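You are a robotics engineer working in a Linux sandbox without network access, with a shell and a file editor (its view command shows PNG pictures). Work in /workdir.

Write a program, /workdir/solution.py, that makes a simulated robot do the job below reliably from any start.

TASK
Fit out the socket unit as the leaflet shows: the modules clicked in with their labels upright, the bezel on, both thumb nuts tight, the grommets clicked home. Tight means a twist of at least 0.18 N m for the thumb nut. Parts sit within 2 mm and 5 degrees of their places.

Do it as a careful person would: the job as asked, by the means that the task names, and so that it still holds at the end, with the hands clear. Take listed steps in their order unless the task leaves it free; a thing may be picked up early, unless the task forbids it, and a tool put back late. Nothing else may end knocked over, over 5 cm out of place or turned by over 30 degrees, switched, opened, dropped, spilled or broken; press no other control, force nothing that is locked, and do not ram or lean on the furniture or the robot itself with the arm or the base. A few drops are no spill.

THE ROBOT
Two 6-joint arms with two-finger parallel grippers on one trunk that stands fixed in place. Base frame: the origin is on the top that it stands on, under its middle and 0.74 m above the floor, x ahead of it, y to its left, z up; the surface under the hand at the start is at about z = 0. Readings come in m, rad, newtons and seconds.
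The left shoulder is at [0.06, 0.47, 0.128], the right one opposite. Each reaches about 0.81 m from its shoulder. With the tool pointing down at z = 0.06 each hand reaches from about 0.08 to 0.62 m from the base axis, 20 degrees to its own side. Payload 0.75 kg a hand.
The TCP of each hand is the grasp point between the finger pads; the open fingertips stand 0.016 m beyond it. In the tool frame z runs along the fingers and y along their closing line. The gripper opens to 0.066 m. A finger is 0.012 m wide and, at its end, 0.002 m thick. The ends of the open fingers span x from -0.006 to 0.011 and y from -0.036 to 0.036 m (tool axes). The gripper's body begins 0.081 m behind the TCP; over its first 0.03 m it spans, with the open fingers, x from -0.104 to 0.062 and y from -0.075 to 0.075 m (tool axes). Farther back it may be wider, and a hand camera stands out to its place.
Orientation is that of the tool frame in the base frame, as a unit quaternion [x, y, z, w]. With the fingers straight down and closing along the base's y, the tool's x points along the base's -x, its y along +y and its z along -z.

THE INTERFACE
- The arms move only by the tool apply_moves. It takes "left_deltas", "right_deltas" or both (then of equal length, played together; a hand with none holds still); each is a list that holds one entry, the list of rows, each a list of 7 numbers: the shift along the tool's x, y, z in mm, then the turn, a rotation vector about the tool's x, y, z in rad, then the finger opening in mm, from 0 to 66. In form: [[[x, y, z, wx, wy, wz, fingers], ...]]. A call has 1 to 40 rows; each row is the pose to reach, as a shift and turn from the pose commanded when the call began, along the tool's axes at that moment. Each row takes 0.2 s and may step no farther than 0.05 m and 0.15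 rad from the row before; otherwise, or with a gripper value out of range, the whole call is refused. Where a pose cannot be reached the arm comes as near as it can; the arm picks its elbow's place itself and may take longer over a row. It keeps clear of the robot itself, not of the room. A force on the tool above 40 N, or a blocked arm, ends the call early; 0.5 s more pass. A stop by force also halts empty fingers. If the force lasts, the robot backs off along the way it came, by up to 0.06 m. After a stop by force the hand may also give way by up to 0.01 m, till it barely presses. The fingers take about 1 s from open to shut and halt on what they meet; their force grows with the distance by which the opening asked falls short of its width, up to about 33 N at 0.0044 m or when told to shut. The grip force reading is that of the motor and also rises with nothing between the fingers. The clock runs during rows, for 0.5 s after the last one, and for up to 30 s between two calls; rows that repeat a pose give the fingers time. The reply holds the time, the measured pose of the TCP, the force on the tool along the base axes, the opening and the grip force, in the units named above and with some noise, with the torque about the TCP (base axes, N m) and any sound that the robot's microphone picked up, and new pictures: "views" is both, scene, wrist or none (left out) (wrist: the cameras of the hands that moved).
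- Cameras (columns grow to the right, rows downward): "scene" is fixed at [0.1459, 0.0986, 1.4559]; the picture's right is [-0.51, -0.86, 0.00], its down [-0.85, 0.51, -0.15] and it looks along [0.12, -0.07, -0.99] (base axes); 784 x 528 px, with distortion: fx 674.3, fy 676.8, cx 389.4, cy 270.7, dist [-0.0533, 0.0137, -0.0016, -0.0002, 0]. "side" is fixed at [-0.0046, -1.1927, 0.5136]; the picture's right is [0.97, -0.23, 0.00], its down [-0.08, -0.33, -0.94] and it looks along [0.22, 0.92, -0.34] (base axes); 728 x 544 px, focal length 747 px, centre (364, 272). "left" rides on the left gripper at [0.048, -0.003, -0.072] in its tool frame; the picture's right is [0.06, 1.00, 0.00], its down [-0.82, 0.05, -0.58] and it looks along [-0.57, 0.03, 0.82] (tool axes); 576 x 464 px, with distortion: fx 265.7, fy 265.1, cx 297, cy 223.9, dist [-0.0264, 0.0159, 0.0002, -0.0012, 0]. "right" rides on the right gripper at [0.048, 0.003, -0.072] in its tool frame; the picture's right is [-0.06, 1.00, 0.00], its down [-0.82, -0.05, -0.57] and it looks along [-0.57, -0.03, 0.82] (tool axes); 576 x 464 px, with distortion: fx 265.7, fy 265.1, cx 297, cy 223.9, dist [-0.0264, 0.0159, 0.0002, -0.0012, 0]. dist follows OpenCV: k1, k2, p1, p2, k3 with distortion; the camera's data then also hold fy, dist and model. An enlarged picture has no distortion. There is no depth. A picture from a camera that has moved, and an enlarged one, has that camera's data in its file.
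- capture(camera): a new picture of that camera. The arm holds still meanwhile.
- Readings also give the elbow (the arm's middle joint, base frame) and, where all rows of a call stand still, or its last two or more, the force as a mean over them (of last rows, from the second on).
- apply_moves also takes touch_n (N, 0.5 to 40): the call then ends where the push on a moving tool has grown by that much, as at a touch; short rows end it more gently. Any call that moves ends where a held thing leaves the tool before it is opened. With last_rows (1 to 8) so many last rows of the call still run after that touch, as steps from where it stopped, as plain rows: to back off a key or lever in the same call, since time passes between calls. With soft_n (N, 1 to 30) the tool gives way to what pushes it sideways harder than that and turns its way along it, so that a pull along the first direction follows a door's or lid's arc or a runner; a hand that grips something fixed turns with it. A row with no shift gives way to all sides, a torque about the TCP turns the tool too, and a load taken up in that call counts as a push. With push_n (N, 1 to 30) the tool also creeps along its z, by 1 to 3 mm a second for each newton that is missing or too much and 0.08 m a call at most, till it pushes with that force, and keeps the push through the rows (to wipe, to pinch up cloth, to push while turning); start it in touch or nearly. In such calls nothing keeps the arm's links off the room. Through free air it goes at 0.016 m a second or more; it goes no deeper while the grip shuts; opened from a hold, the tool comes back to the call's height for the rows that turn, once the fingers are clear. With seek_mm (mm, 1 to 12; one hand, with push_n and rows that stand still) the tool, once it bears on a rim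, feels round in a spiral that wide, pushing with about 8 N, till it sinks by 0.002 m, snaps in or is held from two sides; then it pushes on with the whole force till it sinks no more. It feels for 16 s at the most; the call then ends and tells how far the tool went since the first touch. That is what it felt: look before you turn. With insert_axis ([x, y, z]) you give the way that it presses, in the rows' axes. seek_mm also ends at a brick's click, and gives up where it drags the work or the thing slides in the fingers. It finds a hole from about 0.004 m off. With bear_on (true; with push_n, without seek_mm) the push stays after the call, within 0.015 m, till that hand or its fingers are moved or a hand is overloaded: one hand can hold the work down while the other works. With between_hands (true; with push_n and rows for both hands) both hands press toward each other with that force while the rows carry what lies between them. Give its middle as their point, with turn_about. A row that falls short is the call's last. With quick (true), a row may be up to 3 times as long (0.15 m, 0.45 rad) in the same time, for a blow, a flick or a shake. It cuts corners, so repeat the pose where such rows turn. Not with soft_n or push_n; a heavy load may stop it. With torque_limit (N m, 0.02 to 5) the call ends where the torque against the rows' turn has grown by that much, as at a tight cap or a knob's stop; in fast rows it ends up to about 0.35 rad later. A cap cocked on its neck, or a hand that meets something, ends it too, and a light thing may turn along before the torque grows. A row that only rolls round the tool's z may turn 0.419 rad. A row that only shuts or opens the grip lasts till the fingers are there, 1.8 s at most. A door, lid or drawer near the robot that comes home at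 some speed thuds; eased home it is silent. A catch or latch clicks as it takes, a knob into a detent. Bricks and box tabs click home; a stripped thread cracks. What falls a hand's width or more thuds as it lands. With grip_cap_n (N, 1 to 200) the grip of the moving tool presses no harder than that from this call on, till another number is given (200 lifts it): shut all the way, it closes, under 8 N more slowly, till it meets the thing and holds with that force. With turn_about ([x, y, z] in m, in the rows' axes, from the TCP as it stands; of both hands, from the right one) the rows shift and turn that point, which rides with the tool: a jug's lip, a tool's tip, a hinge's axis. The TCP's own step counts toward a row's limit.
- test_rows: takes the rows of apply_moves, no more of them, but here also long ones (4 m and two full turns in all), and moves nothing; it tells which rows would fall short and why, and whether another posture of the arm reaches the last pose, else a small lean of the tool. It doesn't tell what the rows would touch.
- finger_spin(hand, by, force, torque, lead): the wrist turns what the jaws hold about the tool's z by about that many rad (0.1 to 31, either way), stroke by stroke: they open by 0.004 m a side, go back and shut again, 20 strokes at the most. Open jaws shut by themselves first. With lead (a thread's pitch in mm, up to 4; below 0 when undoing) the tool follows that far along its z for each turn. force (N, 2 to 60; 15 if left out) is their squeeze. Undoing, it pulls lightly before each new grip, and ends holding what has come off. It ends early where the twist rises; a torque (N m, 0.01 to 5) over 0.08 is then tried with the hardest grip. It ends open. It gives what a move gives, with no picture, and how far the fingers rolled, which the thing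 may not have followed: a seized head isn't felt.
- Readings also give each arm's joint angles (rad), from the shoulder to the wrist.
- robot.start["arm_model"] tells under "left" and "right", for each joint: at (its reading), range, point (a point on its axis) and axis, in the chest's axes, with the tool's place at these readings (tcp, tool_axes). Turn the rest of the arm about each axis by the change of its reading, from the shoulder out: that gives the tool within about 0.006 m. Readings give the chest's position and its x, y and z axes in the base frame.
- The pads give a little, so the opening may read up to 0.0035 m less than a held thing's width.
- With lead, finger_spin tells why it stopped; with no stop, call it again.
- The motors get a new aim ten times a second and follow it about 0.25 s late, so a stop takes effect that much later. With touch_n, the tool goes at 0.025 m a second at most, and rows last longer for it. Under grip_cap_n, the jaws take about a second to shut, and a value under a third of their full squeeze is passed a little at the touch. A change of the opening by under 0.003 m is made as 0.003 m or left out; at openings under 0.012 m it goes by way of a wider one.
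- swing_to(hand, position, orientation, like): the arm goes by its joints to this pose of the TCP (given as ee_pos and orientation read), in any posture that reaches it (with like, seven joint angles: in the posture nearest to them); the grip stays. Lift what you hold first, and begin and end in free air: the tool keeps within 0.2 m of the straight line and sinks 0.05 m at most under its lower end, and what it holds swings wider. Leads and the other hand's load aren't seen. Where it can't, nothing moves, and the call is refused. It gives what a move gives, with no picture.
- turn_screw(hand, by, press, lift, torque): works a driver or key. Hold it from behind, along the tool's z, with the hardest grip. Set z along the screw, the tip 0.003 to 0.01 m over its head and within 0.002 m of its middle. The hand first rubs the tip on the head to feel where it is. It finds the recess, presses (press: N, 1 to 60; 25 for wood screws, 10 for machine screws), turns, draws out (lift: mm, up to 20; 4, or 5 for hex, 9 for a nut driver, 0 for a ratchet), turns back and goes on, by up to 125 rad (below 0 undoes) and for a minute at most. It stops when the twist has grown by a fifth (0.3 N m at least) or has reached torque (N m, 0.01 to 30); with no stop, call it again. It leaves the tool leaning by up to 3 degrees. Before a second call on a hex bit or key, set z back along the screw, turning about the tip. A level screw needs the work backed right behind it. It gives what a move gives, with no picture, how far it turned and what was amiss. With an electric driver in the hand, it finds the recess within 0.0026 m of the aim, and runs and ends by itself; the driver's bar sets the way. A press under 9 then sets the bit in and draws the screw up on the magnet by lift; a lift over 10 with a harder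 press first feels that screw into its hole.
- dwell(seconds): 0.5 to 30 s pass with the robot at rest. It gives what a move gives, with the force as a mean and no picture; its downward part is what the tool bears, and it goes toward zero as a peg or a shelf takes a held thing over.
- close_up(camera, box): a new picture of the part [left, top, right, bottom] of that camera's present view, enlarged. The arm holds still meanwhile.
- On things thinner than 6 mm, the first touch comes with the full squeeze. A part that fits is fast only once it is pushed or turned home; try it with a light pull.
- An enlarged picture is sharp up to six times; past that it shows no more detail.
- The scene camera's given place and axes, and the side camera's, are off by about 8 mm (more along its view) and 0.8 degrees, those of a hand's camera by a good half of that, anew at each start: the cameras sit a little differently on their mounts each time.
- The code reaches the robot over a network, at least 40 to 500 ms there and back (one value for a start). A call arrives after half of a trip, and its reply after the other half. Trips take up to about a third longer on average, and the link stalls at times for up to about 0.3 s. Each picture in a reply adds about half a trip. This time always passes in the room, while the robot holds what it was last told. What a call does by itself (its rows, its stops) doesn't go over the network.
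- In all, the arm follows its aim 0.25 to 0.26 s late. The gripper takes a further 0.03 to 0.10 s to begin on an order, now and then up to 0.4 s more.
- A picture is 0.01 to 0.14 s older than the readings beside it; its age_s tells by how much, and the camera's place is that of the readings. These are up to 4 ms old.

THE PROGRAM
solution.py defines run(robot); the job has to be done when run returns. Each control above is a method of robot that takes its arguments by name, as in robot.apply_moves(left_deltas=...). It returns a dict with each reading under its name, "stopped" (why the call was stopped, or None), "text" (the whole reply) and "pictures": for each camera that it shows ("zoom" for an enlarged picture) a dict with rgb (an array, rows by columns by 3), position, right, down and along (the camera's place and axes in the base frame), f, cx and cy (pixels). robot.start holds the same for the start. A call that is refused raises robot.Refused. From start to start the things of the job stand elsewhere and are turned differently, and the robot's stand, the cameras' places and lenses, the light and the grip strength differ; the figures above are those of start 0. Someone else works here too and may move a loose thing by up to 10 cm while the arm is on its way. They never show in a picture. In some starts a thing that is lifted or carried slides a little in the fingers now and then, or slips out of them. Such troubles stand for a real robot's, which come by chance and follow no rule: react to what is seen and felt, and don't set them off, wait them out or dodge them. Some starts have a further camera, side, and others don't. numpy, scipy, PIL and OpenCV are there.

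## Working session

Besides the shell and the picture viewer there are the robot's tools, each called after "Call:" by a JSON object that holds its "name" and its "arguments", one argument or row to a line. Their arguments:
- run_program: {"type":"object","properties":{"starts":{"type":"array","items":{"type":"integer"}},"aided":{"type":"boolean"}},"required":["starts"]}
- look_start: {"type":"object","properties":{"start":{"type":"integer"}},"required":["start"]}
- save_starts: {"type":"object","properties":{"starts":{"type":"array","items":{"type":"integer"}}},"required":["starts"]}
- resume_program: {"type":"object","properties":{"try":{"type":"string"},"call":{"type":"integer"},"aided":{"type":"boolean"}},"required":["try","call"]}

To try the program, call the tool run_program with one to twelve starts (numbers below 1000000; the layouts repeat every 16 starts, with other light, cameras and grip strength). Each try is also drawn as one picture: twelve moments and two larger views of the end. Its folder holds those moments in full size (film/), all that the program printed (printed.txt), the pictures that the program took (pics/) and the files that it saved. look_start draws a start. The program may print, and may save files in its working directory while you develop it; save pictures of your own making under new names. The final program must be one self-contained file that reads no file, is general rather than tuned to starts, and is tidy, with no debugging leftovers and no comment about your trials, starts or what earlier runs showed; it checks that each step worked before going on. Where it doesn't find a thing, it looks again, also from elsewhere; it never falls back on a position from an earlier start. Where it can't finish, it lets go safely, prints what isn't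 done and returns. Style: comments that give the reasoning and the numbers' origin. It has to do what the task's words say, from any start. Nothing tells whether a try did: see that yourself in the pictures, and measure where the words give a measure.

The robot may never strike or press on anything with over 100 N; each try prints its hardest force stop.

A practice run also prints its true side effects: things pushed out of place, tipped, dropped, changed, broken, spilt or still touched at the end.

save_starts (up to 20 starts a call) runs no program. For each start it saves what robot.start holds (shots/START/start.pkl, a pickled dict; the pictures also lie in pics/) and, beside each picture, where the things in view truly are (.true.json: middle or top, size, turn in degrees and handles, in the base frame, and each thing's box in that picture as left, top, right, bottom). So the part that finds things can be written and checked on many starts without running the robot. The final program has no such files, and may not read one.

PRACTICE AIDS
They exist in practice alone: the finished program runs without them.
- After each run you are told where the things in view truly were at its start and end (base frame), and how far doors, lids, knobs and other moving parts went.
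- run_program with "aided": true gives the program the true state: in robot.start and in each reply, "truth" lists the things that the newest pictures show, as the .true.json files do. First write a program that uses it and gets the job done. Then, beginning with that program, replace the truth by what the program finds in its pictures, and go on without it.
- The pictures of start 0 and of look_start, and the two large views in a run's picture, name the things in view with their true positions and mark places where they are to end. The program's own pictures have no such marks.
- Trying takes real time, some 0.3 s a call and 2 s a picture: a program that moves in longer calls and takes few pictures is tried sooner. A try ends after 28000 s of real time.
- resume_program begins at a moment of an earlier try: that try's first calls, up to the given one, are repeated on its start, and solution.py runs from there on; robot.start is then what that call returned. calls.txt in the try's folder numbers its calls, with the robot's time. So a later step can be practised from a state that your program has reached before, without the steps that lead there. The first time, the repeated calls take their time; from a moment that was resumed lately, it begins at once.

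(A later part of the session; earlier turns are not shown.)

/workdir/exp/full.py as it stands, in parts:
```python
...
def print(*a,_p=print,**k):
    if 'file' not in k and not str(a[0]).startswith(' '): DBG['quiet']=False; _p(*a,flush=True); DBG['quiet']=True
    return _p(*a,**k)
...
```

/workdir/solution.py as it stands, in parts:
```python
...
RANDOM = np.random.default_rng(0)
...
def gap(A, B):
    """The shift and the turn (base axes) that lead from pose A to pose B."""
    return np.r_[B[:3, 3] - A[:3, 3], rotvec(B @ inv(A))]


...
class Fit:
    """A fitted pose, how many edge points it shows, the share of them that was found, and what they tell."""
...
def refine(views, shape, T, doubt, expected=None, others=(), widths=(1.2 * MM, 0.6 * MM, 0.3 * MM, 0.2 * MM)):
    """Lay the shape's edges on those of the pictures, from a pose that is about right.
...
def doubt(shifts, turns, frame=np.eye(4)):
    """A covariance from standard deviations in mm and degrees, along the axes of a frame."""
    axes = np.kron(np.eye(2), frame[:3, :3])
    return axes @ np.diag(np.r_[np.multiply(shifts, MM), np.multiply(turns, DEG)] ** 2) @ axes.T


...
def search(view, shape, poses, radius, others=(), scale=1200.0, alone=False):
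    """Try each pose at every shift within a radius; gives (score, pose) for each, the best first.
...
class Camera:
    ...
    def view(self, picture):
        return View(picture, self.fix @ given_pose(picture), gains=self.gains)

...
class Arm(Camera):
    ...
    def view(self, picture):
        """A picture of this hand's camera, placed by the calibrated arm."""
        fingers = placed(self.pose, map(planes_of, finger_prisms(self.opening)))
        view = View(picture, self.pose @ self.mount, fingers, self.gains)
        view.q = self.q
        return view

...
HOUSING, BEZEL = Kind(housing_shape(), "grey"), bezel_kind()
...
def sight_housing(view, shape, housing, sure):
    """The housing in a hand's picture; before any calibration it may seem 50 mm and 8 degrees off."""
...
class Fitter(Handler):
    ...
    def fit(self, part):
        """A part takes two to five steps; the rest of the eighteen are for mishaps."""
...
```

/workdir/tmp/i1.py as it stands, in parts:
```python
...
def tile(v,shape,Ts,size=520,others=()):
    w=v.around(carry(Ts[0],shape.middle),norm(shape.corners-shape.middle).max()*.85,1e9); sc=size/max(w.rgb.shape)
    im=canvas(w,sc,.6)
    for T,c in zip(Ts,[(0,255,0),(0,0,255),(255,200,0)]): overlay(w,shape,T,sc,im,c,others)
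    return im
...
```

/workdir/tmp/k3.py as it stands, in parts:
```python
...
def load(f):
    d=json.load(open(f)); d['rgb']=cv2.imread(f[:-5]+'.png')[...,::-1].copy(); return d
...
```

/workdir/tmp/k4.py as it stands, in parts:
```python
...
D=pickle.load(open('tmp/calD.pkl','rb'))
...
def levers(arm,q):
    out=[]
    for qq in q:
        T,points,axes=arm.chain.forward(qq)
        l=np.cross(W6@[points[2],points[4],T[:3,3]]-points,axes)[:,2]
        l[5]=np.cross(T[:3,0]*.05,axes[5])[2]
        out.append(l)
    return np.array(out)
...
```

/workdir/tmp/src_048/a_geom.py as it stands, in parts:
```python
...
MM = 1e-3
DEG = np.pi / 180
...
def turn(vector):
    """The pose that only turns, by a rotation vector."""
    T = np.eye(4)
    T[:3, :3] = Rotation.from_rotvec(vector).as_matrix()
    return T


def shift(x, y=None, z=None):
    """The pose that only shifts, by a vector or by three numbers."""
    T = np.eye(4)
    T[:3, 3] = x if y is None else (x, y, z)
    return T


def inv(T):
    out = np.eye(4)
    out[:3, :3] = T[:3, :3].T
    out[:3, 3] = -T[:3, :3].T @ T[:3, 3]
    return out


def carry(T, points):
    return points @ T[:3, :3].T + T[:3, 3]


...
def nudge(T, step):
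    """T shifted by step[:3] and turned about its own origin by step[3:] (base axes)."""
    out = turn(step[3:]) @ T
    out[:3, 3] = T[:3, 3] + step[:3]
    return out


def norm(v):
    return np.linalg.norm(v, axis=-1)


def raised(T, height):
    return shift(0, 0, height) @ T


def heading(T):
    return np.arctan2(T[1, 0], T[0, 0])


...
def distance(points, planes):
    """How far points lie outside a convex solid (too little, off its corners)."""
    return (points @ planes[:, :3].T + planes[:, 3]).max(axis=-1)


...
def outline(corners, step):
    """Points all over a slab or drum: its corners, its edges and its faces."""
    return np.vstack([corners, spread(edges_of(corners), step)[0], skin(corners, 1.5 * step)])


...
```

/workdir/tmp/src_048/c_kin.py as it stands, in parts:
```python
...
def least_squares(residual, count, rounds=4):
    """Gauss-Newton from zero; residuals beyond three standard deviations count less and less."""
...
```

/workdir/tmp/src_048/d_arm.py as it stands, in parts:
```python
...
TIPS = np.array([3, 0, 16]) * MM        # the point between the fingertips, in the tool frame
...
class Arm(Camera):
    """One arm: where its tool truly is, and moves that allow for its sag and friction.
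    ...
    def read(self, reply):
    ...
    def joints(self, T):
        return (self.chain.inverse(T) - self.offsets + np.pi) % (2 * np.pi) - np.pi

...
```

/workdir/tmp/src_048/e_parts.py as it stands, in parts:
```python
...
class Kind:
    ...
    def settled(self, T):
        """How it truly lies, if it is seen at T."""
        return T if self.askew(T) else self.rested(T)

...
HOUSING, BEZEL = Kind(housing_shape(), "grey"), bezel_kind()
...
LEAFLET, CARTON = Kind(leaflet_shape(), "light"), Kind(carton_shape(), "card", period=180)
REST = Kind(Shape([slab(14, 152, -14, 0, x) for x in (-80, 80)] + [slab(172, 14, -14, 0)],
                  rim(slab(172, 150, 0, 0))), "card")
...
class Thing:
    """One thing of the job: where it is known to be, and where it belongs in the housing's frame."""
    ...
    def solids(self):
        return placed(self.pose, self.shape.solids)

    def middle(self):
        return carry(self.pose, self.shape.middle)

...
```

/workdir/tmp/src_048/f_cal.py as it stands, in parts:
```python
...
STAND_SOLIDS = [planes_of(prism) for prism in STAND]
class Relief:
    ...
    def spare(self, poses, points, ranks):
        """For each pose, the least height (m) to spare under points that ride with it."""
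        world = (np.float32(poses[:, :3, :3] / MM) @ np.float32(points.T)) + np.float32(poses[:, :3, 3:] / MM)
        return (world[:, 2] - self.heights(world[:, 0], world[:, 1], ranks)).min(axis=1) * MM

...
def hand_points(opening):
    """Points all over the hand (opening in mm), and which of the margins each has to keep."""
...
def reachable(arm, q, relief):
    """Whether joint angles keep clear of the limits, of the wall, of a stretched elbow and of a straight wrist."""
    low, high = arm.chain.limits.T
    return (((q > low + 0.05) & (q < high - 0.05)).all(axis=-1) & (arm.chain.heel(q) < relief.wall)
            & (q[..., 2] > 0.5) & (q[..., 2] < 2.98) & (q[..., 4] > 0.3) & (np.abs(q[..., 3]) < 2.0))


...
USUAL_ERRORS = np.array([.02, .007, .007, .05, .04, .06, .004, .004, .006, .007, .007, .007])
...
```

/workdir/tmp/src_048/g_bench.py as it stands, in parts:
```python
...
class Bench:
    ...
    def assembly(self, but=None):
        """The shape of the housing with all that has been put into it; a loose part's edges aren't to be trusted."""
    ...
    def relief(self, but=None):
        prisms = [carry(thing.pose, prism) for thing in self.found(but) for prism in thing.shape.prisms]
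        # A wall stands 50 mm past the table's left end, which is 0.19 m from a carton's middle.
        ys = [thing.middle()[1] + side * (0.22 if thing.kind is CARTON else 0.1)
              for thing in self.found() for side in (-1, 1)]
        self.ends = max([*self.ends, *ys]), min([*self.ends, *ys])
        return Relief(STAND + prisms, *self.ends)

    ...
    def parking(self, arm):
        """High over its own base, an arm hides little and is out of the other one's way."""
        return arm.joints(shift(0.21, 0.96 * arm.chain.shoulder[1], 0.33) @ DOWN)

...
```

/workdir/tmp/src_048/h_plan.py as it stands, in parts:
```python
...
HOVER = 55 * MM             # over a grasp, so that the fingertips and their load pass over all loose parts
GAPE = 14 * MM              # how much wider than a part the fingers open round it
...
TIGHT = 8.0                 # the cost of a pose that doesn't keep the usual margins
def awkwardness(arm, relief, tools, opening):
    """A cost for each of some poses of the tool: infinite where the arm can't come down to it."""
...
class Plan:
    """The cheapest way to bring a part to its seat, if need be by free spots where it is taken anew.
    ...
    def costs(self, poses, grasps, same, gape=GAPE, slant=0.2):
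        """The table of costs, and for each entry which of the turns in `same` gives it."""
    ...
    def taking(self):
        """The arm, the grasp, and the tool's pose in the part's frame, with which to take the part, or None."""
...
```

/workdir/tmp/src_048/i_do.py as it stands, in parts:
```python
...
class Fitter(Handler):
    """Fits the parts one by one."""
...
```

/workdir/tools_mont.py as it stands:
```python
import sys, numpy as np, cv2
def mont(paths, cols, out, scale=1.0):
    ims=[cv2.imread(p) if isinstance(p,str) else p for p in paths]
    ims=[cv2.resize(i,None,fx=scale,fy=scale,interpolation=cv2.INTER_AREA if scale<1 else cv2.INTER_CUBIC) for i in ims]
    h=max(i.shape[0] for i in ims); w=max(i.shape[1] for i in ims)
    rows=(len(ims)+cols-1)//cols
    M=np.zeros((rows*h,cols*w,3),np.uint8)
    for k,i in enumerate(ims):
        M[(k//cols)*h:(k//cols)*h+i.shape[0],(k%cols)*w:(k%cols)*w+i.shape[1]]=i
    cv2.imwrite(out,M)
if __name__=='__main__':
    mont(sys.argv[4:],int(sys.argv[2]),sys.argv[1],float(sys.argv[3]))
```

```bash
cd /workdir && cat > tmp/k5.py <<'E'
exec(open('tmp/k4.py').read().split('def solve')[0])
def solve(run,name,prior):
    d=D[run]
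    class R: start=d['start']
    arm=Arm(R,name); S=d['S'][name]; H=d['housing']
    q=np.array([s['q'] for s in S]); seen=np.array([s['seen'] for s in S]); L=levers(arm,q)
    Wt=np.array([np.linalg.cholesky(np.linalg.inv(np.linalg.inv(s['info'])+floor)).T for s in S])
    sh=arm.chain.shoulder
    def raw(x):
        pose=nudge(H,np.r_[x[:2],0,0,0,x[2]]); e=x[3:15]; k=x[15:]
        T=shift(sh+Z*k[2])@turn(np.r_[k[:2],0])@shift(-sh)@arm.chain.pose(q+e[:6]+k[3:9]*L)
        found=T@nudge(arm.given_mount,e[6:])@seen
        return np.c_[found[:,:3,3]-pose[:3,3],Rotation.from_matrix(found[:,:3,:3]@pose[:3,:3].T).as_rotvec()]
    def res(x): return np.r_[x[:3]/(.005,.005,.02),x[3:15]/USUAL_ERRORS,x[15:]/prior,np.einsum('nij,nj->ni',Wt,raw(x)).ravel()]
    x=least_squares(res,15+len(prior),6); r=raw(x); m=norm(np.einsum('nij,nj->ni',Wt,r))/6**.5
    return x,m
e=1e-7;A=[]
for run in D:
  row=run[5:]
  for name in('left','right'):
    x0,m0=solve(run,name,np.full(9,e)); x1,m1=solve(run,name,np.r_[.015,.015,e,[e]*6]); x2,m2=solve(run,name,np.r_[.015,.015,.005,[e]*6]); x3,m3=solve(run,name,np.r_[.015,.015,e,e,.05,.05,.05,.05,.05])
    row+=' | %.2f %.2f %.2f %.2f '%tuple(np.median(m) for m in(m0,m1,m2,m3))+str(x1[15:17]*1000)+' z %.1f'%(x2[17]*1000)
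    A.append(np.r_[[np.median(m) for m in(m0,m1,m2,m3)],x1[3:17]*1000,x3[18:]*1000])
  print(row,flush=True)
A=np.array(A); np.set_printoptions(precision=2); print(A.mean(0)); print(A.std(0))
E
timeout 560 python tmp/k5.py
```

```text
049_start117 | 1.27 1.08 1.08 1.06 [13.8  0.1] z 2.9 | 2.27 1.48 1.51 1.52 [-13.8 -15.3] z -1.1
042_start79 | 2.26 1.52 1.40 1.33 [15.3  4.5] z 1.2 | 0.98 0.60 0.56 0.56 [-4.5  7.8] z 0.3
042_start80 | 1.61 0.93 0.93 0.83 [13.7 -3.1] z 0.3 | 0.90 0.78 0.75 0.75 [ 6.3 -1.6] z 0.5
042_start81 | 1.17 0.68 0.80 0.70 [14.3  1.6] z 1.2 | 1.80 1.18 1.07 0.95 [-13.3   4.7] z -1.2
042_start82 | 1.19 0.85 0.90 0.83 [ 2.3 10. ] z 0.2 | 1.06 0.90 0.88 0.94 [-16.1  -1.4] z -1.1
042_start83 | 1.52 0.97 0.99 0.97 [14.6 12.1] z 0.6 | 0.90 0.75 0.73 0.78 [-6.8  4.7] z 0.5
042_start84 | 0.82 0.79 0.80 0.67 [ 6.1 -3.1] z 0.0 | 1.11 0.97 0.93 0.88 [-12.    4.2] z -0.8
042_start85 | 1.46 1.34 1.34 1.32 [10.9 -1.2] z -0.1 | 1.70 0.81 0.81 0.65 [-11.8 -14.1] z 0.2
042_start86 | 0.77 0.71 0.65 0.64 [ 3.8 -0.3] z 1.0 | 0.89 0.77 0.76 0.67 [-5.9 -0.2] z -0.3
042_start87 | 1.19 1.07 1.06 0.92 [ 6.8 -7.5] z 0.5 | 1.37 1.36 1.26 0.90 [-4.   2.1] z -2.3
042_start88 | 1.32 1.27 1.27 1.25 [ 7.5 -3.3] z 0.0 | 1.32 0.63 0.64 0.67 [-13.2  10.1] z 0.8
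042_start89 | 1.01 0.82 0.86 0.92 [9.  7.1] z -1.6 | 1.17 0.82 0.78 0.80 [-9.3 -4.1] z 1.3
042_start91 | 1.02 0.86 0.89 0.85 [ 3.8 11.5] z -0.7 | 0.84 0.70 0.66 0.76 [-2.2  9.3] z 1.3
047_start100 | 0.53 0.55 0.56 0.55 [ 2.4 -3.5] z -0.2 | 1.11 0.78 0.77 0.77 [-10.9   4.5] z 0.0
047_start101 | 1.35 0.96 0.98 0.84 [21.8  3.3] z 0.3 | 2.20 1.23 1.23 0.86 [-11.6 -16. ] z -0.1
047_start102 | 1.21 1.07 1.08 0.95 [9.1 3.1] z 1.8 | 0.87 0.76 0.73 0.58 [-9.5  1.8] z -0.3
047_start103 | 0.78 0.79 0.66 0.68 [ 3.9 -4. ] z 0.9 | 1.15 1.10 1.03 1.05 [-9.   2.3] z -0.6
047_start93 | 1.17 0.84 0.89 0.92 [12.3  1.4] z -0.4 | 0.84 0.85 0.85 0.82 [3.  2.8] z 0.6
047_start94 | 1.57 1.23 1.23 1.12 [ 7.8 -3.8] z 0.2 | 0.84 0.83 0.87 0.81 [-12.7   2.9] z -0.8
047_start95 | 1.26 0.97 0.96 0.87 [9.4 4.1] z 0.4 | 1.34 1.08 0.93 0.96 [-11.    9.4] z 1.6
047_start96 | 1.73 1.20 1.29 1.29 [15.1 -3.6] z -0.7 | 1.09 0.91 0.94 0.75 [ 7.1 -2.9] z -1.9
047_start97 | 1.80 1.04 0.97 1.11 [14.2 -4.2] z 2.1 | 1.18 0.99 1.03 0.95 [-7.8  3.2] z 0.3
047_start98 | 1.00 1.09 1.08 1.10 [4.1 6. ] z 0.1 | 1.19 1.11 1.11 1.15 [-17.6  -3.1] z -0.2
047_start99 | 1.32 1.10 0.99 0.87 [9.1 5.8] z 1.7 | 1.06 0.99 0.91 0.76 [-6.3  3.9] z -0.4
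048_start104 | 0.91 0.87 0.89 0.70 [ 4.5 -2. ] z 0.4 | 1.31 0.73 0.63 0.77 [-16.3  11.2] z 1.9
048_start105 | 2.17 1.21 1.21 1.17 [11.9 14.4] z 0.7 | 1.42 0.99 0.88 0.90 [-8.8 -5.3] z 1.0
048_start106 | 1.42 1.26 1.26 1.23 [11.5 10.9] z -0.0 | 0.98 0.94 0.94 0.85 [-5.4  1.2] z 0.5
048_start107 | 1.30 0.75 0.79 0.62 [ 6.4 13.5] z -0.7 | 0.79 0.55 0.60 0.53 [-9.   3.9] z 0.4
048_start108 | 1.68 0.80 0.77 0.79 [11.4 12.6] z 1.6 | 0.90 0.92 0.90 0.91 [-2.4 -2.5] z -0.9
048_start109 | 1.09 1.10 0.97 1.09 [ 7.7 -2.6] z 1.4 | 0.83 0.69 0.69 0.72 [4.1 3. ] z -0.4
048_start110 | 1.16 1.07 0.93 0.87 [ 7.6 -1.9] z 1.3 | 1.03 0.89 0.82 0.87 [-14.   2.] z -1.1
048_start111 | 1.40 1.19 1.13 0.99 [11.9  2.3] z 1.3 | 1.64 1.24 1.24 1.16 [-4.5 10.6] z 0.3
048_start112 | 0.82 1.07 0.99 0.86 [ 9.6 -7.4] z 2.0 | 1.05 0.91 0.92 0.94 [ 5.4 -3. ] z -1.3
048_start113 | 1.89 1.18 1.22 1.10 [32.2  5.7] z 1.6 | 1.10 1.09 1.09 1.05 [-5.9  4.4] z -0.1
048_start114 | 0.78 0.87 0.75 0.84 [5.4 7.3] z 1.3 | 1.08 0.91 0.88 0.94 [-12.1  -2.2] z -1.0
048_start124 | 1.37 1.15 1.11 1.05 [15.6 13.5] z 1.5 | 0.91 0.73 0.73 0.78 [-3.6 -0.7] z 0.1
[  1.23   0.96   0.94   0.9    3.24  -8.63  -0.09 -13.06   1.36 -10.48   0.28   0.04  -0.1   -0.2    0.62  -0.13   1.4    1.91   0.     0.09  -1.11   0.08   4.59 -20.89]
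[ 0.37  0.21  0.21  0.2  18.41  7.97  4.95 51.43 27.58 50.59  3.72  2.57  5.91  5.17  4.49  0.67 10.68  6.46  0.    7.21 13.68 12.75 11.31 17.52]
```

```bash
cd /workdir && ls runs/049_start126/pics/*.png | sed 's/.*\///' | sort -n | tail -n +55 | head -60 | tr '\n' ' '; python tools_mont.py tmp/m.png 3 0.8 $(ls runs/049_start126/pics/*_scene.png | sort -t/ -k4 -n | tail -1) $(ls runs/049_start126/pics/*.png | sort -t/ -k4 -n | tail -8)
```

```text
202_left.png 204_zoom.png 207_zoom.png 212_zoom.png 217_left.png 219_zoom.png 221_zoom.png 227_zoom.png 231_left.png 234_zoom.png 236_zoom.png 240_zoom.png 244_left.png 247_zoom.png 251_zoom.png 257_left.png 259_zoom.png 261_zoom.png 263_zoom.png 265_zoom.png 271_zoom.png 275_left.png 277_zoom.png 279_zoom.png 282_zoom.png 286_zoom.png 289_left.png 291_zoom.png 293_zoom.png 296_zoom.png 298_zoom.png 300_zoom.png 303_left.png 305_zoom.png 307_zoom.png 313_zoom.png 319_left.png 321_zoom.png 324_zoom.png 326_zoom.png 330_zoom.png 334_left.png 336_zoom.png 342_zoom.png 345_left.png 347_zoom.png 349_zoom.png 353_zoom.png 357_left.png 359_zoom.png 362_zoom.png 366_left.png 368_zoom.png 372_zoom.png 376_left.png 378_zoom.png 380_zoom.png 382_zoom.png 384_zoom.png 387_zoom.png 
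```

View /workdir/tmp/m.png

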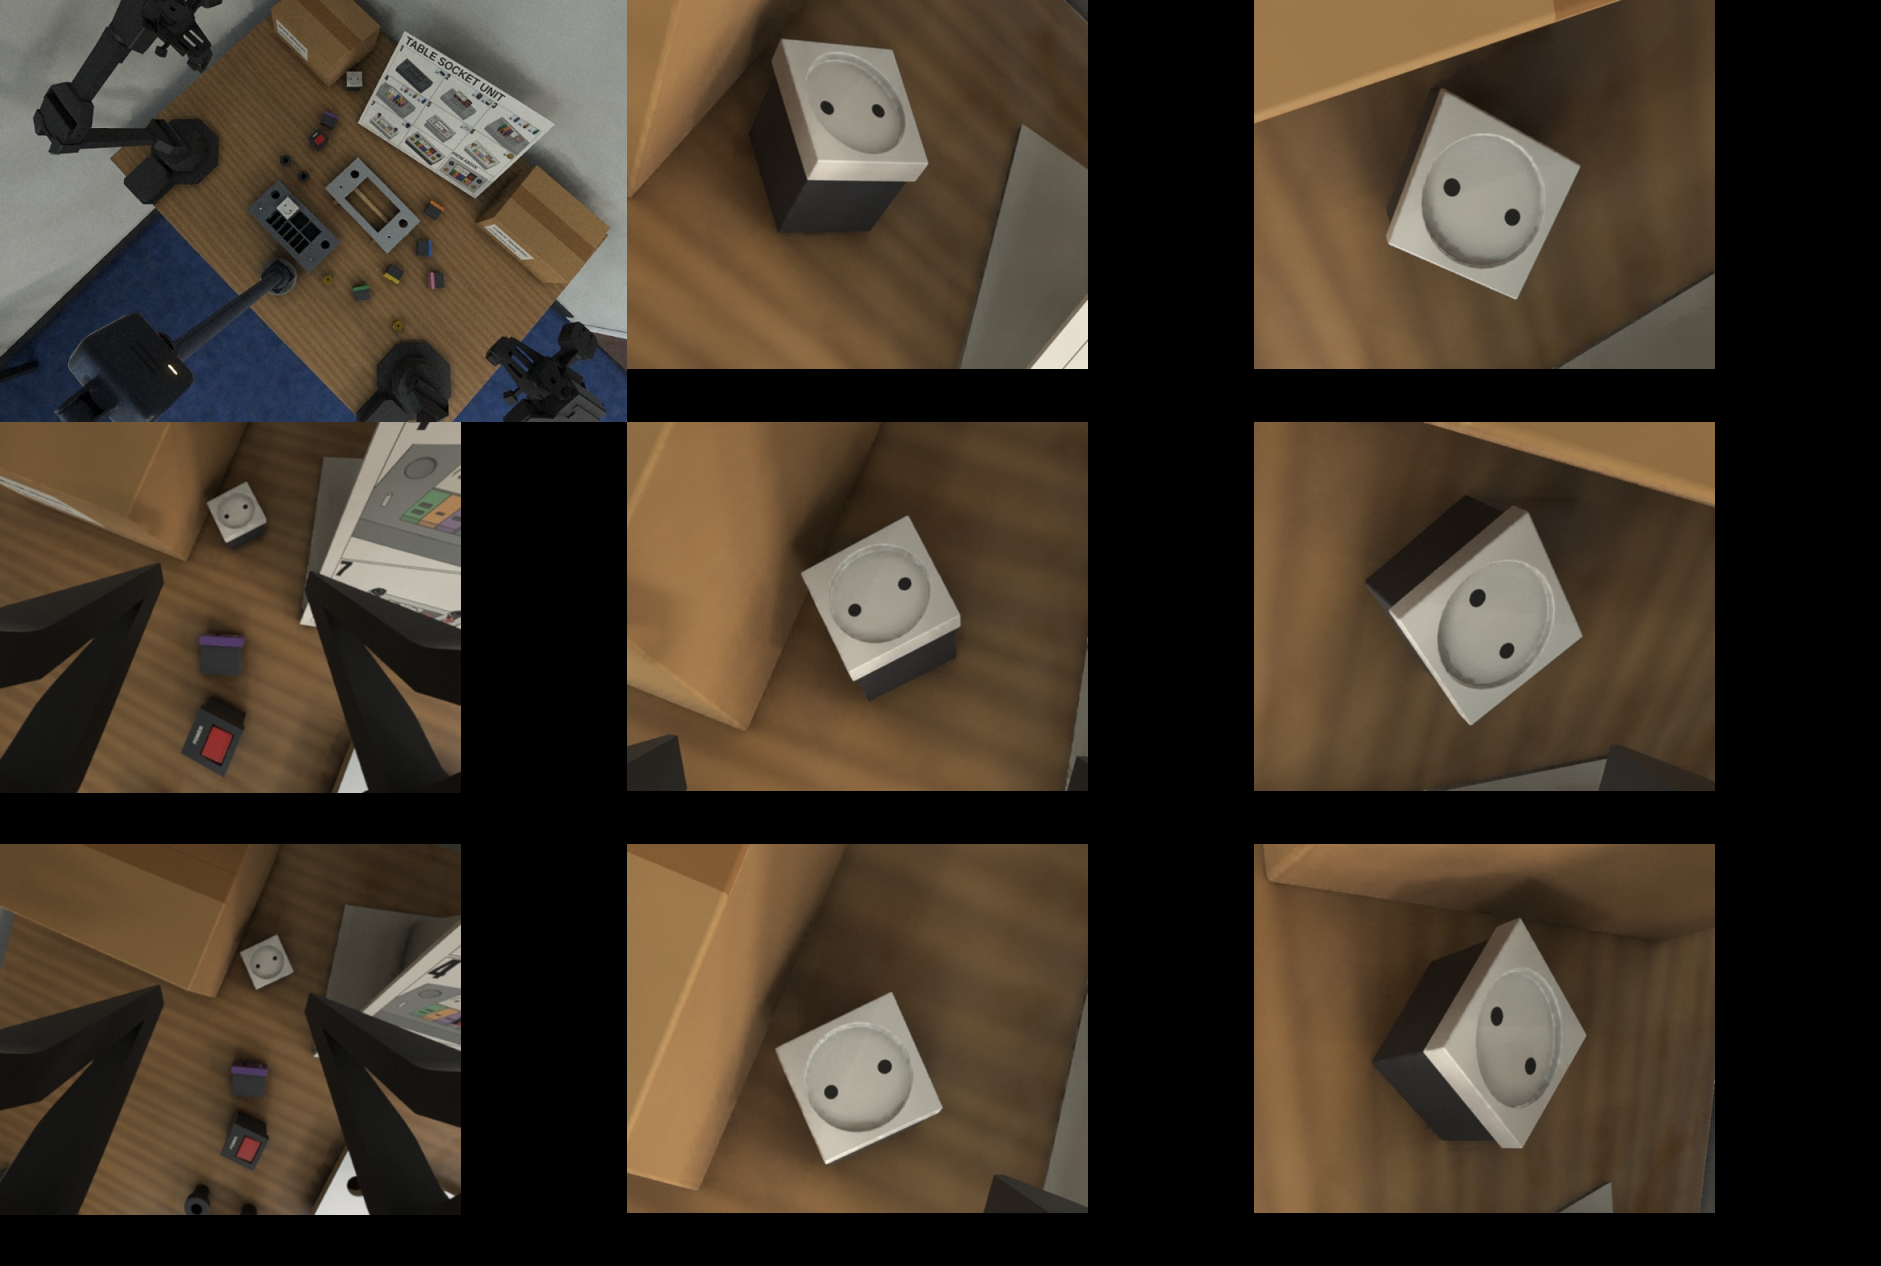

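```bash
cd /workdir && cat > tmp/n0.py <<'E'
import sys,glob,json,os,pickle,cv2,numpy as np,time
exec(''.join(open(f).read() for f in sorted(glob.glob('/workdir/src/[a-y]_*.py'))))
def P(*a): pass
np.set_printoptions(precision=2, suppress=True, linewidth=200)
def bench(path):
    d=pickle.load(open(path,'rb'))
    class R:
        start=d['start']
        class Refused(Exception): pass
    b=Fitter(R)
    for t,v in zip([b.housing]+b.parts,d['things']): t.__dict__.update(v)
    for a,v in zip(b.arms,d['arms']): a.offsets,a.mount=v['offsets'],v['mount']; a.allows=lambda T,o:True; a.q=a.aim=b.parking(a)
    for k,p in d['scenery']: t=Thing('scenery',[LEAFLET,CARTON,REST][k]); t.pose=p; b.scenery.append(t)
    b.housing.shape=b.assembly()
    return b
E
cat > tmp/n1.py <<'E'
exec(open('tmp/n0.py').read())
b=bench('runs/048_start110/state0.pkl')
for t in b.scenery: print(t.middle()*1000,heading(t.pose)/DEG)
p=b.parts[1]; print(p.middle(), b.parts[0].middle())
p.pose=shift(.578,.257,.039)@turn(Z*-45*DEG)
pl=Plan(b,p); print(pl.taking())
arm=b.arms[0]
for g in p.kind.grasps:
  for s in p.kind.same:
    T=p.pose@s@g.pose
    if T[2,2]>-.42: continue
    r=reachable(arm,arm.joints(T[None]),pl.relief)[0],reachable(arm,arm.joints(raised(T[None],HOVER)),pl.relief)[0]
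    pts,ranks=hand_points(59)
    if r[0]: print(g.lean,T[:3,2],T[:3,0],r,[ '%.0f'%(1000*pl.relief.spare(T[None],pts[ranks==k],0)[0]) for k in(1,2,3)])
E
timeout 300 python tmp/n1.py
```

```text
[598.43 -33.54 129.  ] -79.25181320684125
[615.98 431.34  50.47] 86.80515431192005
[ 614.48 -430.33   48.48] 92.1432148932679
[327.53 -47.12   7.  ] -92.01854534647646
[0.51 0.24 0.02] [0.15 0.11 0.05]
None
0 [ 0. -0. -1.] [-0.71  0.71 -0.  ] (np.True_, np.True_) ['29', '-41', '-128']
0 [-0.  0. -1.] [ 0.71 -0.71 -0.  ] (np.True_, np.True_) ['29', '-41', '19']
0 [ 0. -0. -1.] [ 0.71 -0.71  0.  ] (np.True_, np.True_) ['29', '-41', '19']
0 [-0.  0. -1.] [-0.71  0.71  0.  ] (np.True_, np.True_) ['29', '-41', '-128']
12 [ 0.15 -0.15 -0.98] [ 0.69 -0.69  0.21] (np.True_, np.True_) ['29', '-53', '9']
-12 [ 0.15 -0.15 -0.98] [-0.69  0.69 -0.21] (np.True_, np.True_) ['29', '-53', '-104']
12 [ 0.15 -0.15 -0.98] [-0.69  0.69 -0.21] (np.True_, np.True_) ['29', '-53', '-104']
-12 [ 0.15 -0.15 -0.98] [ 0.69 -0.69  0.21] (np.True_, np.True_) ['29', '-53', '9']
22 [ 0.26 -0.26 -0.93] [ 0.66 -0.66  0.37] (np.True_, np.True_) ['29', '-56', '-3']
-22 [ 0.26 -0.26 -0.93] [-0.66  0.66 -0.37] (np.True_, np.True_) ['29', '-55', '-25']
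22 [ 0.26 -0.26 -0.93] [-0.66  0.66 -0.37] (np.True_, np.True_) ['29', '-55', '-25']
-22 [ 0.26 -0.26 -0.93] [ 0.66 -0.66  0.37] (np.True_, np.True_) ['29', '-56', '-3']
32 [ 0.37 -0.37 -0.85] [ 0.6  -0.6   0.53] (np.True_, np.True_) ['29', '-59', '-22']
-32 [ 0.37 -0.37 -0.85] [-0.6   0.6  -0.53] (np.True_, np.True_) ['29', '-59', '-39']
32 [ 0.37 -0.37 -0.85] [-0.6   0.6  -0.53] (np.True_, np.True_) ['29', '-59', '-39']
-32 [ 0.37 -0.37 -0.85] [ 0.6  -0.6   0.53] (np.True_, np.True_) ['29', '-59', '-22']
48 [ 0.53 -0.53 -0.67] [ 0.47 -0.47  0.74] (np.True_, np.True_) ['26', '-73', '-44']
-48 [ 0.53 -0.53 -0.67] [-0.47  0.47 -0.74] (np.True_, np.True_) ['26', '-73', '-68']
48 [ 0.53 -0.53 -0.67] [-0.47  0.47 -0.74] (np.True_, np.True_) ['26', '-73', '-68']
-48 [ 0.53 -0.53 -0.67] [ 0.47 -0.47  0.74] (np.True_, np.True_) ['26', '-73', '-44']
57 [ 0.59 -0.59 -0.54] [ 0.39 -0.39  0.84] (np.True_, np.True_) ['25', '-77', '-62']
-57 [ 0.59 -0.59 -0.54] [-0.39  0.39 -0.84] (np.True_, np.True_) ['25', '-76', '-83']
57 [ 0.59 -0.59 -0.54] [-0.39  0.39 -0.84] (np.True_, np.True_) ['25', '-76', '-83']
-57 [ 0.59 -0.59 -0.54] [ 0.39 -0.39  0.84] (np.True_, np.True_) ['25', '-77', '-62']
0 [ 0.  0. -1.] [-0.71 -0.71 -0.  ] (np.True_, np.True_) ['29', '-41', '19']
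0 [-0. -0. -1.] [ 0.71  0.71 -0.  ] (np.True_, np.True_) ['29', '-41', '-86']
0 [ 0.  0. -1.] [0.71 0.71 0.  ] (np.True_, np.True_) ['29', '-41', '-86']
0 [-0. -0. -1.] [-0.71 -0.71  0.  ] (np.True_, np.True_) ['29', '-41', '19']
12 [-0.15 -0.15 -0.98] [-0.69 -0.69  0.21] (np.True_, np.False_) ['29', '-53', '3']
12 [ 0.15  0.15 -0.98] [0.69 0.69 0.21] (np.True_, np.True_) ['29', '-12', '-104']
-12 [ 0.15  0.15 -0.98] [-0.69 -0.69 -0.21] (np.True_, np.True_) ['29', '-24', '-103']
-12 [-0.15 -0.15 -0.98] [ 0.69  0.69 -0.21] (np.True_, np.False_) ['29', '-53', '-12']
12 [-0.15 -0.15 -0.98] [ 0.69  0.69 -0.21] (np.True_, np.False_) ['29', '-53', '-12']
12 [ 0.15  0.15 -0.98] [-0.69 -0.69 -0.21] (np.True_, np.True_) ['29', '-24', '-103']
-12 [ 0.15  0.15 -0.98] [0.69 0.69 0.21] (np.True_, np.True_) ['29', '-12', '-104']
-12 [-0.15 -0.15 -0.98] [-0.69 -0.69  0.21] (np.True_, np.False_) ['29', '-53', '3']
22 [ 0.26  0.26 -0.93] [0.66 0.66 0.37] (np.True_, np.True_) ['29', '43', '-105']
-22 [ 0.26  0.26 -0.93] [-0.66 -0.66 -0.37] (np.True_, np.True_) ['29', '43', '-103']
22 [ 0.26  0.26 -0.93] [-0.66 -0.66 -0.37] (np.True_, np.True_) ['29', '43', '-103']
-22 [ 0.26  0.26 -0.93] [0.66 0.66 0.37] (np.True_, np.True_) ['29', '43', '-105']
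32 [ 0.37  0.37 -0.85] [0.6  0.6  0.53] (np.True_, np.True_) ['29', '-105', '-99']
-32 [ 0.37  0.37 -0.85] [-0.6  -0.6  -0.53] (np.True_, np.True_) ['29', '-91', '-100']
32 [ 0.37  0.37 -0.85] [-0.6  -0.6  -0.53] (np.True_, np.True_) ['29', '-91', '-100']
-32 [ 0.37  0.37 -0.85] [0.6  0.6  0.53] (np.True_, np.True_) ['29', '-105', '-99']
48 [ 0.53  0.53 -0.67] [0.47 0.47 0.74] (np.True_, np.True_) ['26', '-124', '-89']
-48 [ 0.53  0.53 -0.67] [-0.47 -0.47 -0.74] (np.True_, np.True_) ['26', '-123', '-85']
48 [ 0.53  0.53 -0.67] [-0.47 -0.47 -0.74] (np.True_, np.True_) ['26', '-123', '-85']
-48 [ 0.53  0.53 -0.67] [0.47 0.47 0.74] (np.True_, np.True_) ['26', '-124', '-89']
57 [ 0.59  0.59 -0.54] [0.39 0.39 0.84] (np.True_, np.True_) ['25', '-121', '-87']
-57 [ 0.59  0.59 -0.54] [-0.39 -0.39 -0.84] (np.True_, np.True_) ['25', '-120', '-82']
57 [ 0.59  0.59 -0.54] [-0.39 -0.39 -0.84] (np.True_, np.True_) ['25', '-120', '-82']
-57 [ 0.59  0.59 -0.54] [0.39 0.39 0.84] (np.True_, np.True_) ['25', '-121', '-87']
62 [ 0.62  0.62 -0.47] [0.33 0.33 0.88] (np.True_, np.True_) ['25', '-127', '-89']
-62 [ 0.62  0.62 -0.47] [-0.33 -0.33 -0.88] (np.True_, np.True_) ['25', '-125', '-90']
62 [ 0.62  0.62 -0.47] [-0.33 -0.33 -0.88] (np.True_, np.True_) ['25', '-125', '-90']
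-62 [ 0.62  0.62 -0.47] [0.33 0.33 0.88] (np.True_, np.True_) ['25', '-127', '-89']
```

```bash
cd /workdir && cat > tmp/n2.py <<'E'
exec(open('tmp/n0.py').read())
half=int(sys.argv[1]); rng=np.random.default_rng(half); out=[]; n=0; t0=time.time()
runs={}
for f in sorted(glob.glob('runs/04[78]_*/state_s.pkl')): runs[int(f.split('start')[1].split('/')[0])%16]=f
for f in list(runs.values())[half::2]:
    b=bench(f)
    for i,p in enumerate(b.parts):
        if p.pose is not None and p.kind is not BEZEL:
            home=p.pose; plan=Plan(b,p); pts=np.vstack([outline(x,8*MM) for x in p.shape.prisms])
            for k in range(40):
                a=rng.uniform(0,7); p.pose=shift(*(rng.uniform(.04,.1)*np.array([np.cos(a),np.sin(a)])),0)@home
                w=carry(p.pose,pts); w[:,2]=.012
                if plan.relief.spare(np.eye(4)[None],w,2)[0]<0 or abs(p.middle()[1])>.58: continue
                n+=1
                # quick test: any grasp at all
                c=plan.costs([p.kind.settled(p.pose)],p.kind.grasps,p.kind.same,GAPE,.3)[0]
                if c.min()>=TIGHT: out.append((f,i,p.pose,c.min()))
            p.pose=home
        p.lift=0.; p.fitted=True; b.housing.shape=b.assembly()
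    print(f,n,len(out),sum(o[3]==np.inf for o in out),'%.0f s'%(time.time()-t0),flush=True)
pickle.dump(out,open('tmp/stuck%d.pkl'%half,'wb'))
E
(timeout 550 python tmp/n2.py 0 > tmp/a0.txt & timeout 550 python tmp/n2.py 1 > tmp/a1.txt; wait); cat tmp/a0.txt tmp/a1.txt
```

```text
runs/047_start100/state_s.pkl 385 3 0 2 s
runs/047_start102/state_s.pkl 758 3 0 4 s
runs/048_start109/state_s.pkl 1217 3 0 6 s
runs/048_start111/state_s.pkl 1596 8 2 8 s
runs/048_start113/state_s.pkl 1994 22 14 11 s
runs/047_start99/state_s.pkl 2412 23 14 13 s
runs/048_start105/state_s.pkl 2810 23 14 16 s
runs/048_start107/state_s.pkl 3199 23 14 19 s
runs/047_start101/state_s.pkl 377 6 1 2 s
runs/047_start103/state_s.pkl 788 6 1 5 s
runs/048_start110/state_s.pkl 1148 11 6 7 s
runs/048_start112/state_s.pkl 1545 13 7 9 s
runs/048_start114/state_s.pkl 1956 13 7 11 s
runs/048_start104/state_s.pkl 2360 17 10 14 s
runs/048_start106/state_s.pkl 2750 21 11 16 s
runs/048_start124/state_s.pkl 3138 21 11 19 s
```

```bash
cd /workdir && cat > tmp/n3.py <<'E'
exec(open('tmp/n0.py').read())
S=pickle.load(open('tmp/stuck0.pkl','rb'))+pickle.load(open('tmp/stuck1.pkl','rb'))
for f,i,pose,c in S:
    b=bench(f); p=b.parts[i]; p.pose=pose
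    near=min([(min(distance(p.middle(),pl) for pl in t.solids()),t.name+('L' if t.kind is LEAFLET else '')) for t in b.found(p)]+[(min(distance(p.middle(),pl) for pl in STAND_SOLIDS),'stand')])
    print(f[5:18],p.name[:14],p.middle()[:2]*1000,'%.1f'%c,'%.0f'%(near[0]*1000),near[1],'%.2f'%min(norm((p.middle()-a.chain.shoulder)[:2]) for a in b.arms))
E
timeout 550 python tmp/n3.py; grep -h "isn't where it was\|has been moved" runs/04[278]_*/printed.txt | sort | uniq -c | sort -rn | head -3; ls runs/04[278]_*/printed.txt | wc -l;  grep -l "isn't where it was\|has been moved" runs/04[2789]_*/printed.txt | wc -l
```

```text
047_start100/ second thumb n [ 558.76 -237.09] 9.3 37 sceneryL 0.55
047_start100/ second thumb n [ 567.33 -272.38] 9.7 32 scenery 0.54
047_start100/ second thumb n [ 566.25 -267.09] 9.1 37 scenery 0.55
048_start111/ audio module [ 129.77 -156.37] 8.5 31 housing 0.32
048_start111/ first thumb nu [ 478.63 -230.87] inf 31 sceneryL 0.48
048_start111/ second thumb n [ 57.7  -64.16] 9.1 35 stand 0.41
048_start111/ second thumb n [ 76.17 -61.31] 8.5 34 housing 0.41
048_start111/ second thumb n [ 75.5  -21.03] inf 27 stand 0.45
048_start113/ yellow network [ 522.38 -462.09] inf 43 scenery 0.46
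048_start113/ yellow network [ 525.21 -500.23] inf 41 scenery 0.47
048_start113/ yellow network [ 526.8 -440.9] inf 38 scenery 0.47
048_start113/ yellow network [ 520.87 -481.74] inf 45 scenery 0.46
048_start113/ yellow network [ 521.89 -497.25] inf 45 scenery 0.46
048_start113/ yellow network [ 517.9  -457.91] inf 47 scenery 0.46
048_start113/ yellow network [ 525.82 -452.47] inf 39 scenery 0.47
048_start113/ yellow network [ 531.87 -510.61] inf 35 scenery 0.47
048_start113/ yellow network [ 521.72 -479.69] inf 44 scenery 0.46
048_start113/ yellow network [ 532.59 -518.92] inf 35 scenery 0.48
048_start113/ yellow network [ 512.63 -449.01] 9.3 52 scenery 0.45
048_start113/ yellow network [ 517.21 -451.89] inf 48 scenery 0.46
048_start113/ yellow network [ 518.6  -453.49] inf 46 scenery 0.46
048_start113/ yellow network [ 513.02 -424.16] 9.3 51 scenery 0.46
047_start99/s blue network m [ 580.31 -254.77] 9.4 41 sceneryL 0.56
047_start101/ laptop module [ 102.09 -316.05] 9.8 44 housing 0.16
047_start101/ laptop module [  98.05 -316.92] 9.8 45 housing 0.16
047_start101/ laptop module [ 100.23 -320.88] 8.5 49 housing 0.15
047_start101/ blue network m [ 555.86 -302.22] inf 37 second thumb nut 0.52
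047_start101/ blue network m [ 560.39 -188.94] 8.8 38 bezel 0.57
047_start101/ audio module [345.13  -7.  ] 9.7 29 scenery 0.54
048_start110/ second mains m [589.77 249.3 ] inf 53 scenery 0.57
048_start110/ second mains m [545.31 265.11] inf 40 scenery 0.53
048_start110/ second mains m [579.15 263.52] inf 39 scenery 0.56
048_start110/ second mains m [588.06 250.58] inf 52 scenery 0.57
048_start110/ second mains m [572.95 261.97] inf 41 scenery 0.55
048_start112/ first grommet [567.03 275.26] 8.6 28 scenery 0.54
048_start112/ first grommet [581.75 275.38] inf 27 scenery 0.56
048_start104/ laptop module [ 528.75 -256.24] inf 35 yellow network module 0.52
048_start104/ laptop module [ 442.13 -170.84] inf 30 yellow network module 0.49
048_start104/ laptop module [ 534.08 -250.38] inf 32 scenery 0.52
048_start104/ video module [188.59 226.33] 8.5 37 housing 0.28
048_start106/ video module [500.31 268.54] 9.4 34 sceneryL 0.48
048_start106/ video module [486.72 277.1 ] inf 36 scenery 0.47
048_start106/ yellow network [ 465.57 -269.36] 9.4 29 scenery 0.45
048_start106/ yellow network [ 493.85 -264.88] 8.6 32 scenery 0.48
     16 Trying anew: the housing isn't where it was.
      2 Trying anew: the laptop module isn't where it was.
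      1 Trying anew: the second thumb nut isn't where it was.
36
13
```

```bash
cd /workdir && cat > tmp/n4.py <<'E'
exec(open('tmp/n0.py').read())
S=pickle.load(open('tmp/stuck0.pkl','rb'))+pickle.load(open('tmp/stuck1.pkl','rb'))
S.append(('runs/048_start110/state_s.pkl',1,shift(.578,.257,.039)@turn(Z*-45*DEG),np.inf))
rng=np.random.default_rng(0)
for f,i,pose,c in S:
    if c<np.inf: continue
    b=bench(f); p=b.parts[i]; p.pose=pose
    for q in b.parts[:i]: q.lift=0.; q.fitted=True
    b.housing.shape=b.assembly(); pl=Plan(b,p); pose=p.kind.settled(pose)
    row=[]
    for lean,roll,tilt,dx,gape in((0,0,0,0,8),(12,0,0,8,14),(12,0,0,8,8),(12,0,12,8,14),(12,15,0,8,14),(12,15,12,8,14),(12,25,12,8,16)):
        base=[(g,pose@s@g.pose) for g in p.kind.grasps for s in p.kind.same]; base=[(g,T) for g,T in base if abs(T[2,1])<.3 and T[2,2]<-.3]
        best=np.inf; n=0
        for w in {g.width for g,_ in base}:
            B=np.array([T for g,T in base if g.width==w]); N=2000
            u=rng.uniform(-1,1,(N,4)); E=np.tile(np.eye(4),(N,1,1)); E[:,:3,:3]=Rotation.from_rotvec(u[:,:3]*np.array([tilt,lean,roll])*DEG).as_matrix(); E[:,0,3]=u[:,3]*dx*MM
            tools=B[rng.integers(len(B),size=N)]@shift(TIPS)@E@shift(-TIPS); tools=tools[tools[:,2,2]<-.42]
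            cs=np.min([awkwardness(a,pl.relief,tools,w+gape*MM) for a in b.arms],axis=0); best=min(best,cs.min()); n+=(cs<np.inf).sum()
        row.append('%4.1f/%-4d'%(best,n))
    print(f[5:18],p.name[:14],p.middle()[:2]*1000,*row,flush=True)
E
timeout 550 python tmp/n4.py
```

```text
048_start111/ first thumb nu [ 478.63 -230.87]  inf/0     9.3/4     9.3/6     9.3/2     9.3/2     9.3/2     9.4/1   
048_start111/ second thumb n [ 75.5  -21.03]  inf/0     inf/0     inf/0     inf/0     inf/0     inf/0     inf/0   
048_start113/ yellow network [ 522.38 -462.09]  inf/0     0.2/363   0.2/356   0.1/420   0.0/329   0.0/403   0.1/350 
048_start113/ yellow network [ 525.21 -500.23]  inf/0     0.2/309   0.2/316   0.1/314   0.0/232   0.2/311   0.1/293 
048_start113/ yellow network [ 526.8 -440.9]  inf/0     0.2/441   0.2/392   0.1/447   0.2/360   0.2/379   0.1/349 
048_start113/ yellow network [ 520.87 -481.74]  inf/0     0.2/303   0.2/337   0.2/415   0.0/282   0.2/400   0.0/339 
048_start113/ yellow network [ 521.89 -497.25]  inf/0     0.3/338   0.2/314   0.2/390   0.0/249   0.1/377   0.0/321 
048_start113/ yellow network [ 517.9  -457.91]  inf/0     0.0/365   0.0/356   0.0/513   0.0/337   0.0/467   0.0/397 
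048_start113/ yellow network [ 525.82 -452.47]  inf/0     0.2/384   0.2/374   0.2/398   0.2/321   0.1/384   0.1/307 
048_start113/ yellow network [ 531.87 -510.61]  inf/0     0.2/276   0.2/273   0.1/284   0.2/235   0.2/283   0.2/270 
048_start113/ yellow network [ 521.72 -479.69]  inf/0     0.3/317   0.3/312   0.2/396   0.0/299   0.0/415   0.0/330 
048_start113/ yellow network [ 532.59 -518.92]  inf/0     0.2/213   0.2/195   0.1/273   0.2/203   0.1/278   0.2/245 
048_start113/ yellow network [ 517.21 -451.89]  inf/0     0.0/407   0.0/409   0.0/521   0.0/363   0.0/525   0.0/415 
048_start113/ yellow network [ 518.6  -453.49]  inf/0     0.0/371   0.0/408   0.0/485   0.0/379   0.0/471   0.0/386 
047_start101/ blue network m [ 555.86 -302.22]  inf/0     0.6/44    0.3/57    0.2/275   0.0/129   0.0/289   0.0/319 
048_start110/ second mains m [589.77 249.3 ]  inf/0     inf/0     inf/0     inf/0     inf/0     inf/0     8.6/15  
048_start110/ second mains m [545.31 265.11]  inf/0     inf/0     inf/0     8.6/73    9.4/25    0.9/84    0.9/105 
048_start110/ second mains m [579.15 263.52]  inf/0     inf/0     inf/0     inf/0     inf/0     inf/0     9.4/6   
048_start110/ second mains m [588.06 250.58]  inf/0     inf/0     inf/0     inf/0     inf/0     8.5/1     9.4/2   
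048_start110/ second mains m [572.95 261.97]  inf/0     inf/0     inf/0     inf/0     inf/0     inf/0     8.6/12  
048_start112/ first grommet [581.75 275.38]  inf/0     9.6/1     9.6/1     8.6/5     inf/0     9.5/2     9.4/1   
048_start104/ laptop module [ 528.75 -256.24]  inf/0     0.8/236   0.8/349   0.2/259   0.1/296   0.1/361   0.1/328 
048_start104/ laptop module [ 442.13 -170.84]  8.5/1276  1.4/460   0.5/890   1.1/286   0.1/536   0.2/363   0.0/337 
048_start104/ laptop module [ 534.08 -250.38]  8.8/490   0.1/424   0.1/419   0.1/315   0.1/375   0.1/302   0.1/266 
048_start106/ video module [486.72 277.1 ]  inf/0     9.4/36    9.4/41    1.2/51    9.4/28    1.2/21    9.4/24  
048_start110/ second mains m [578. 257.]  inf/0     inf/0     inf/0     inf/0     inf/0     9.4/1     9.4/14  
```

```bash
cd /workdir && cp -r src tmp/src_049 && cp solution.py tmp/solution_049.py && cat > tmp/k6.py <<'E'
import sys,glob,json,os,pickle,cv2,numpy as np,time
exec(''.join(open(f).read() for f in sorted(glob.glob('/workdir/tmp/src_049/[a-y]_*.py'))))
np.set_printoptions(precision=2, suppress=True, linewidth=200)
D=pickle.load(open('tmp/calD.pkl','rb'))
def load(f):
    d=json.load(open(f)); d['rgb']=cv2.imread(f[:-5]+'.png')[...,::-1].copy(); return d
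def new(arm,view,shape,housing,N,radius,top):
    errors=RANDOM.normal(0,1.3*USUAL_ERRORS[:6],(N,6)); errors[0]=0
    guesses=[view.pose@inv(T@arm.mount)@housing for T in arm.chain.pose(view.q+arm.offsets+errors)]
    found=search(view,shape,guesses,radius,scale=700)
    fits=[refine([view],shape,T,doubt([10]*3,[4]*3),widths=np.array([4,3,2,1.2,.6,.3,.2])*MM) for _,T in found[:top]]
    return max(fits,key=lambda f:f.support,default=Fit(housing))
rng=np.random.default_rng(1); half=int(sys.argv[1]); A=[]
for run in list(D)[half::2]:
    d=D[run]
    class R: start=d['start']
    for k,name in enumerate(('left','right')):
        arm=Arm(R,name); arm.mount=d['mounts'][k]
        for s in [s for s in d['S'][name] if 'zoom' not in s['file']][:6]:
            arm.offsets=d['offsets'][k]+rng.normal(0,1.5*USUAL_ERRORS[:6]); arm.q=s['q']; view=arm.view(load(s['file']))
            H=nudge(d['housing'],rng.normal(0,1,6)*(.01,.01,0,0,0,.015)); ref=view.pose@s['seen']; row=[norm(gap(H,ref)[3:])/DEG]
            for f in (lambda:sight_housing(view,HOUSING.shape,H,False),lambda:new(arm,view,HOUSING.shape,H,150,.03,8)):
                t=time.time(); fit=f(); g=gap(ref,fit.pose); row+=[norm(g[:3])<.003 and norm(g[3:])<2*DEG,fit.support,time.time()-t]
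            A.append(row)
    pickle.dump(A,open('tmp/k6_%d.pkl'%half,'wb'))
E
(OMP_NUM_THREADS=1 timeout 500 python tmp/k6.py 0 & OMP_NUM_THREADS=1 timeout 500 python tmp/k6.py 1; wait); cat > tmp/k7.py <<'E'
import pickle,numpy as np
np.set_printoptions(precision=2, suppress=True, linewidth=200)
A=np.array(pickle.load(open('tmp/k6_0.pkl','rb'))+pickle.load(open('tmp/k6_1.pkl','rb')),float); print(len(A),A.mean(0))
for lo,hi in((0,6),(6,9),(9,12),(12,30)):
    m=(A[:,0]>=lo)&(A[:,0]<hi); print(lo,hi,m.sum(),A[m][:,1::3].mean(0))
for k in range(1,A.shape[1],3): print('right',np.sort(A[A[:,k]==1,k+1])[:8],'wrong',np.sort(A[A[:,k]==0,k+1])[::-1][:20])
E
python tmp/k7.py
```

```text
155 [6.96 0.86 0.66 0.43 0.99 0.69 0.64]
0 6 66 [0.91 1.  ]
6 9 52 [0.92 0.98]
9 12 26 [0.73 1.  ]
12 30 11 [0.64 1.  ]
right [0.6  0.6  0.61 0.62 0.63 0.63 0.63 0.63] wrong [0.61 0.61 0.6  0.6  0.58 0.56 0.5  0.47 0.44 0.44 0.44 0.43 0.43 0.43 0.42 0.41 0.4  0.4  0.39 0.36]
right [0.56 0.56 0.59 0.6  0.61 0.62 0.62 0.63] wrong [0.52]
```

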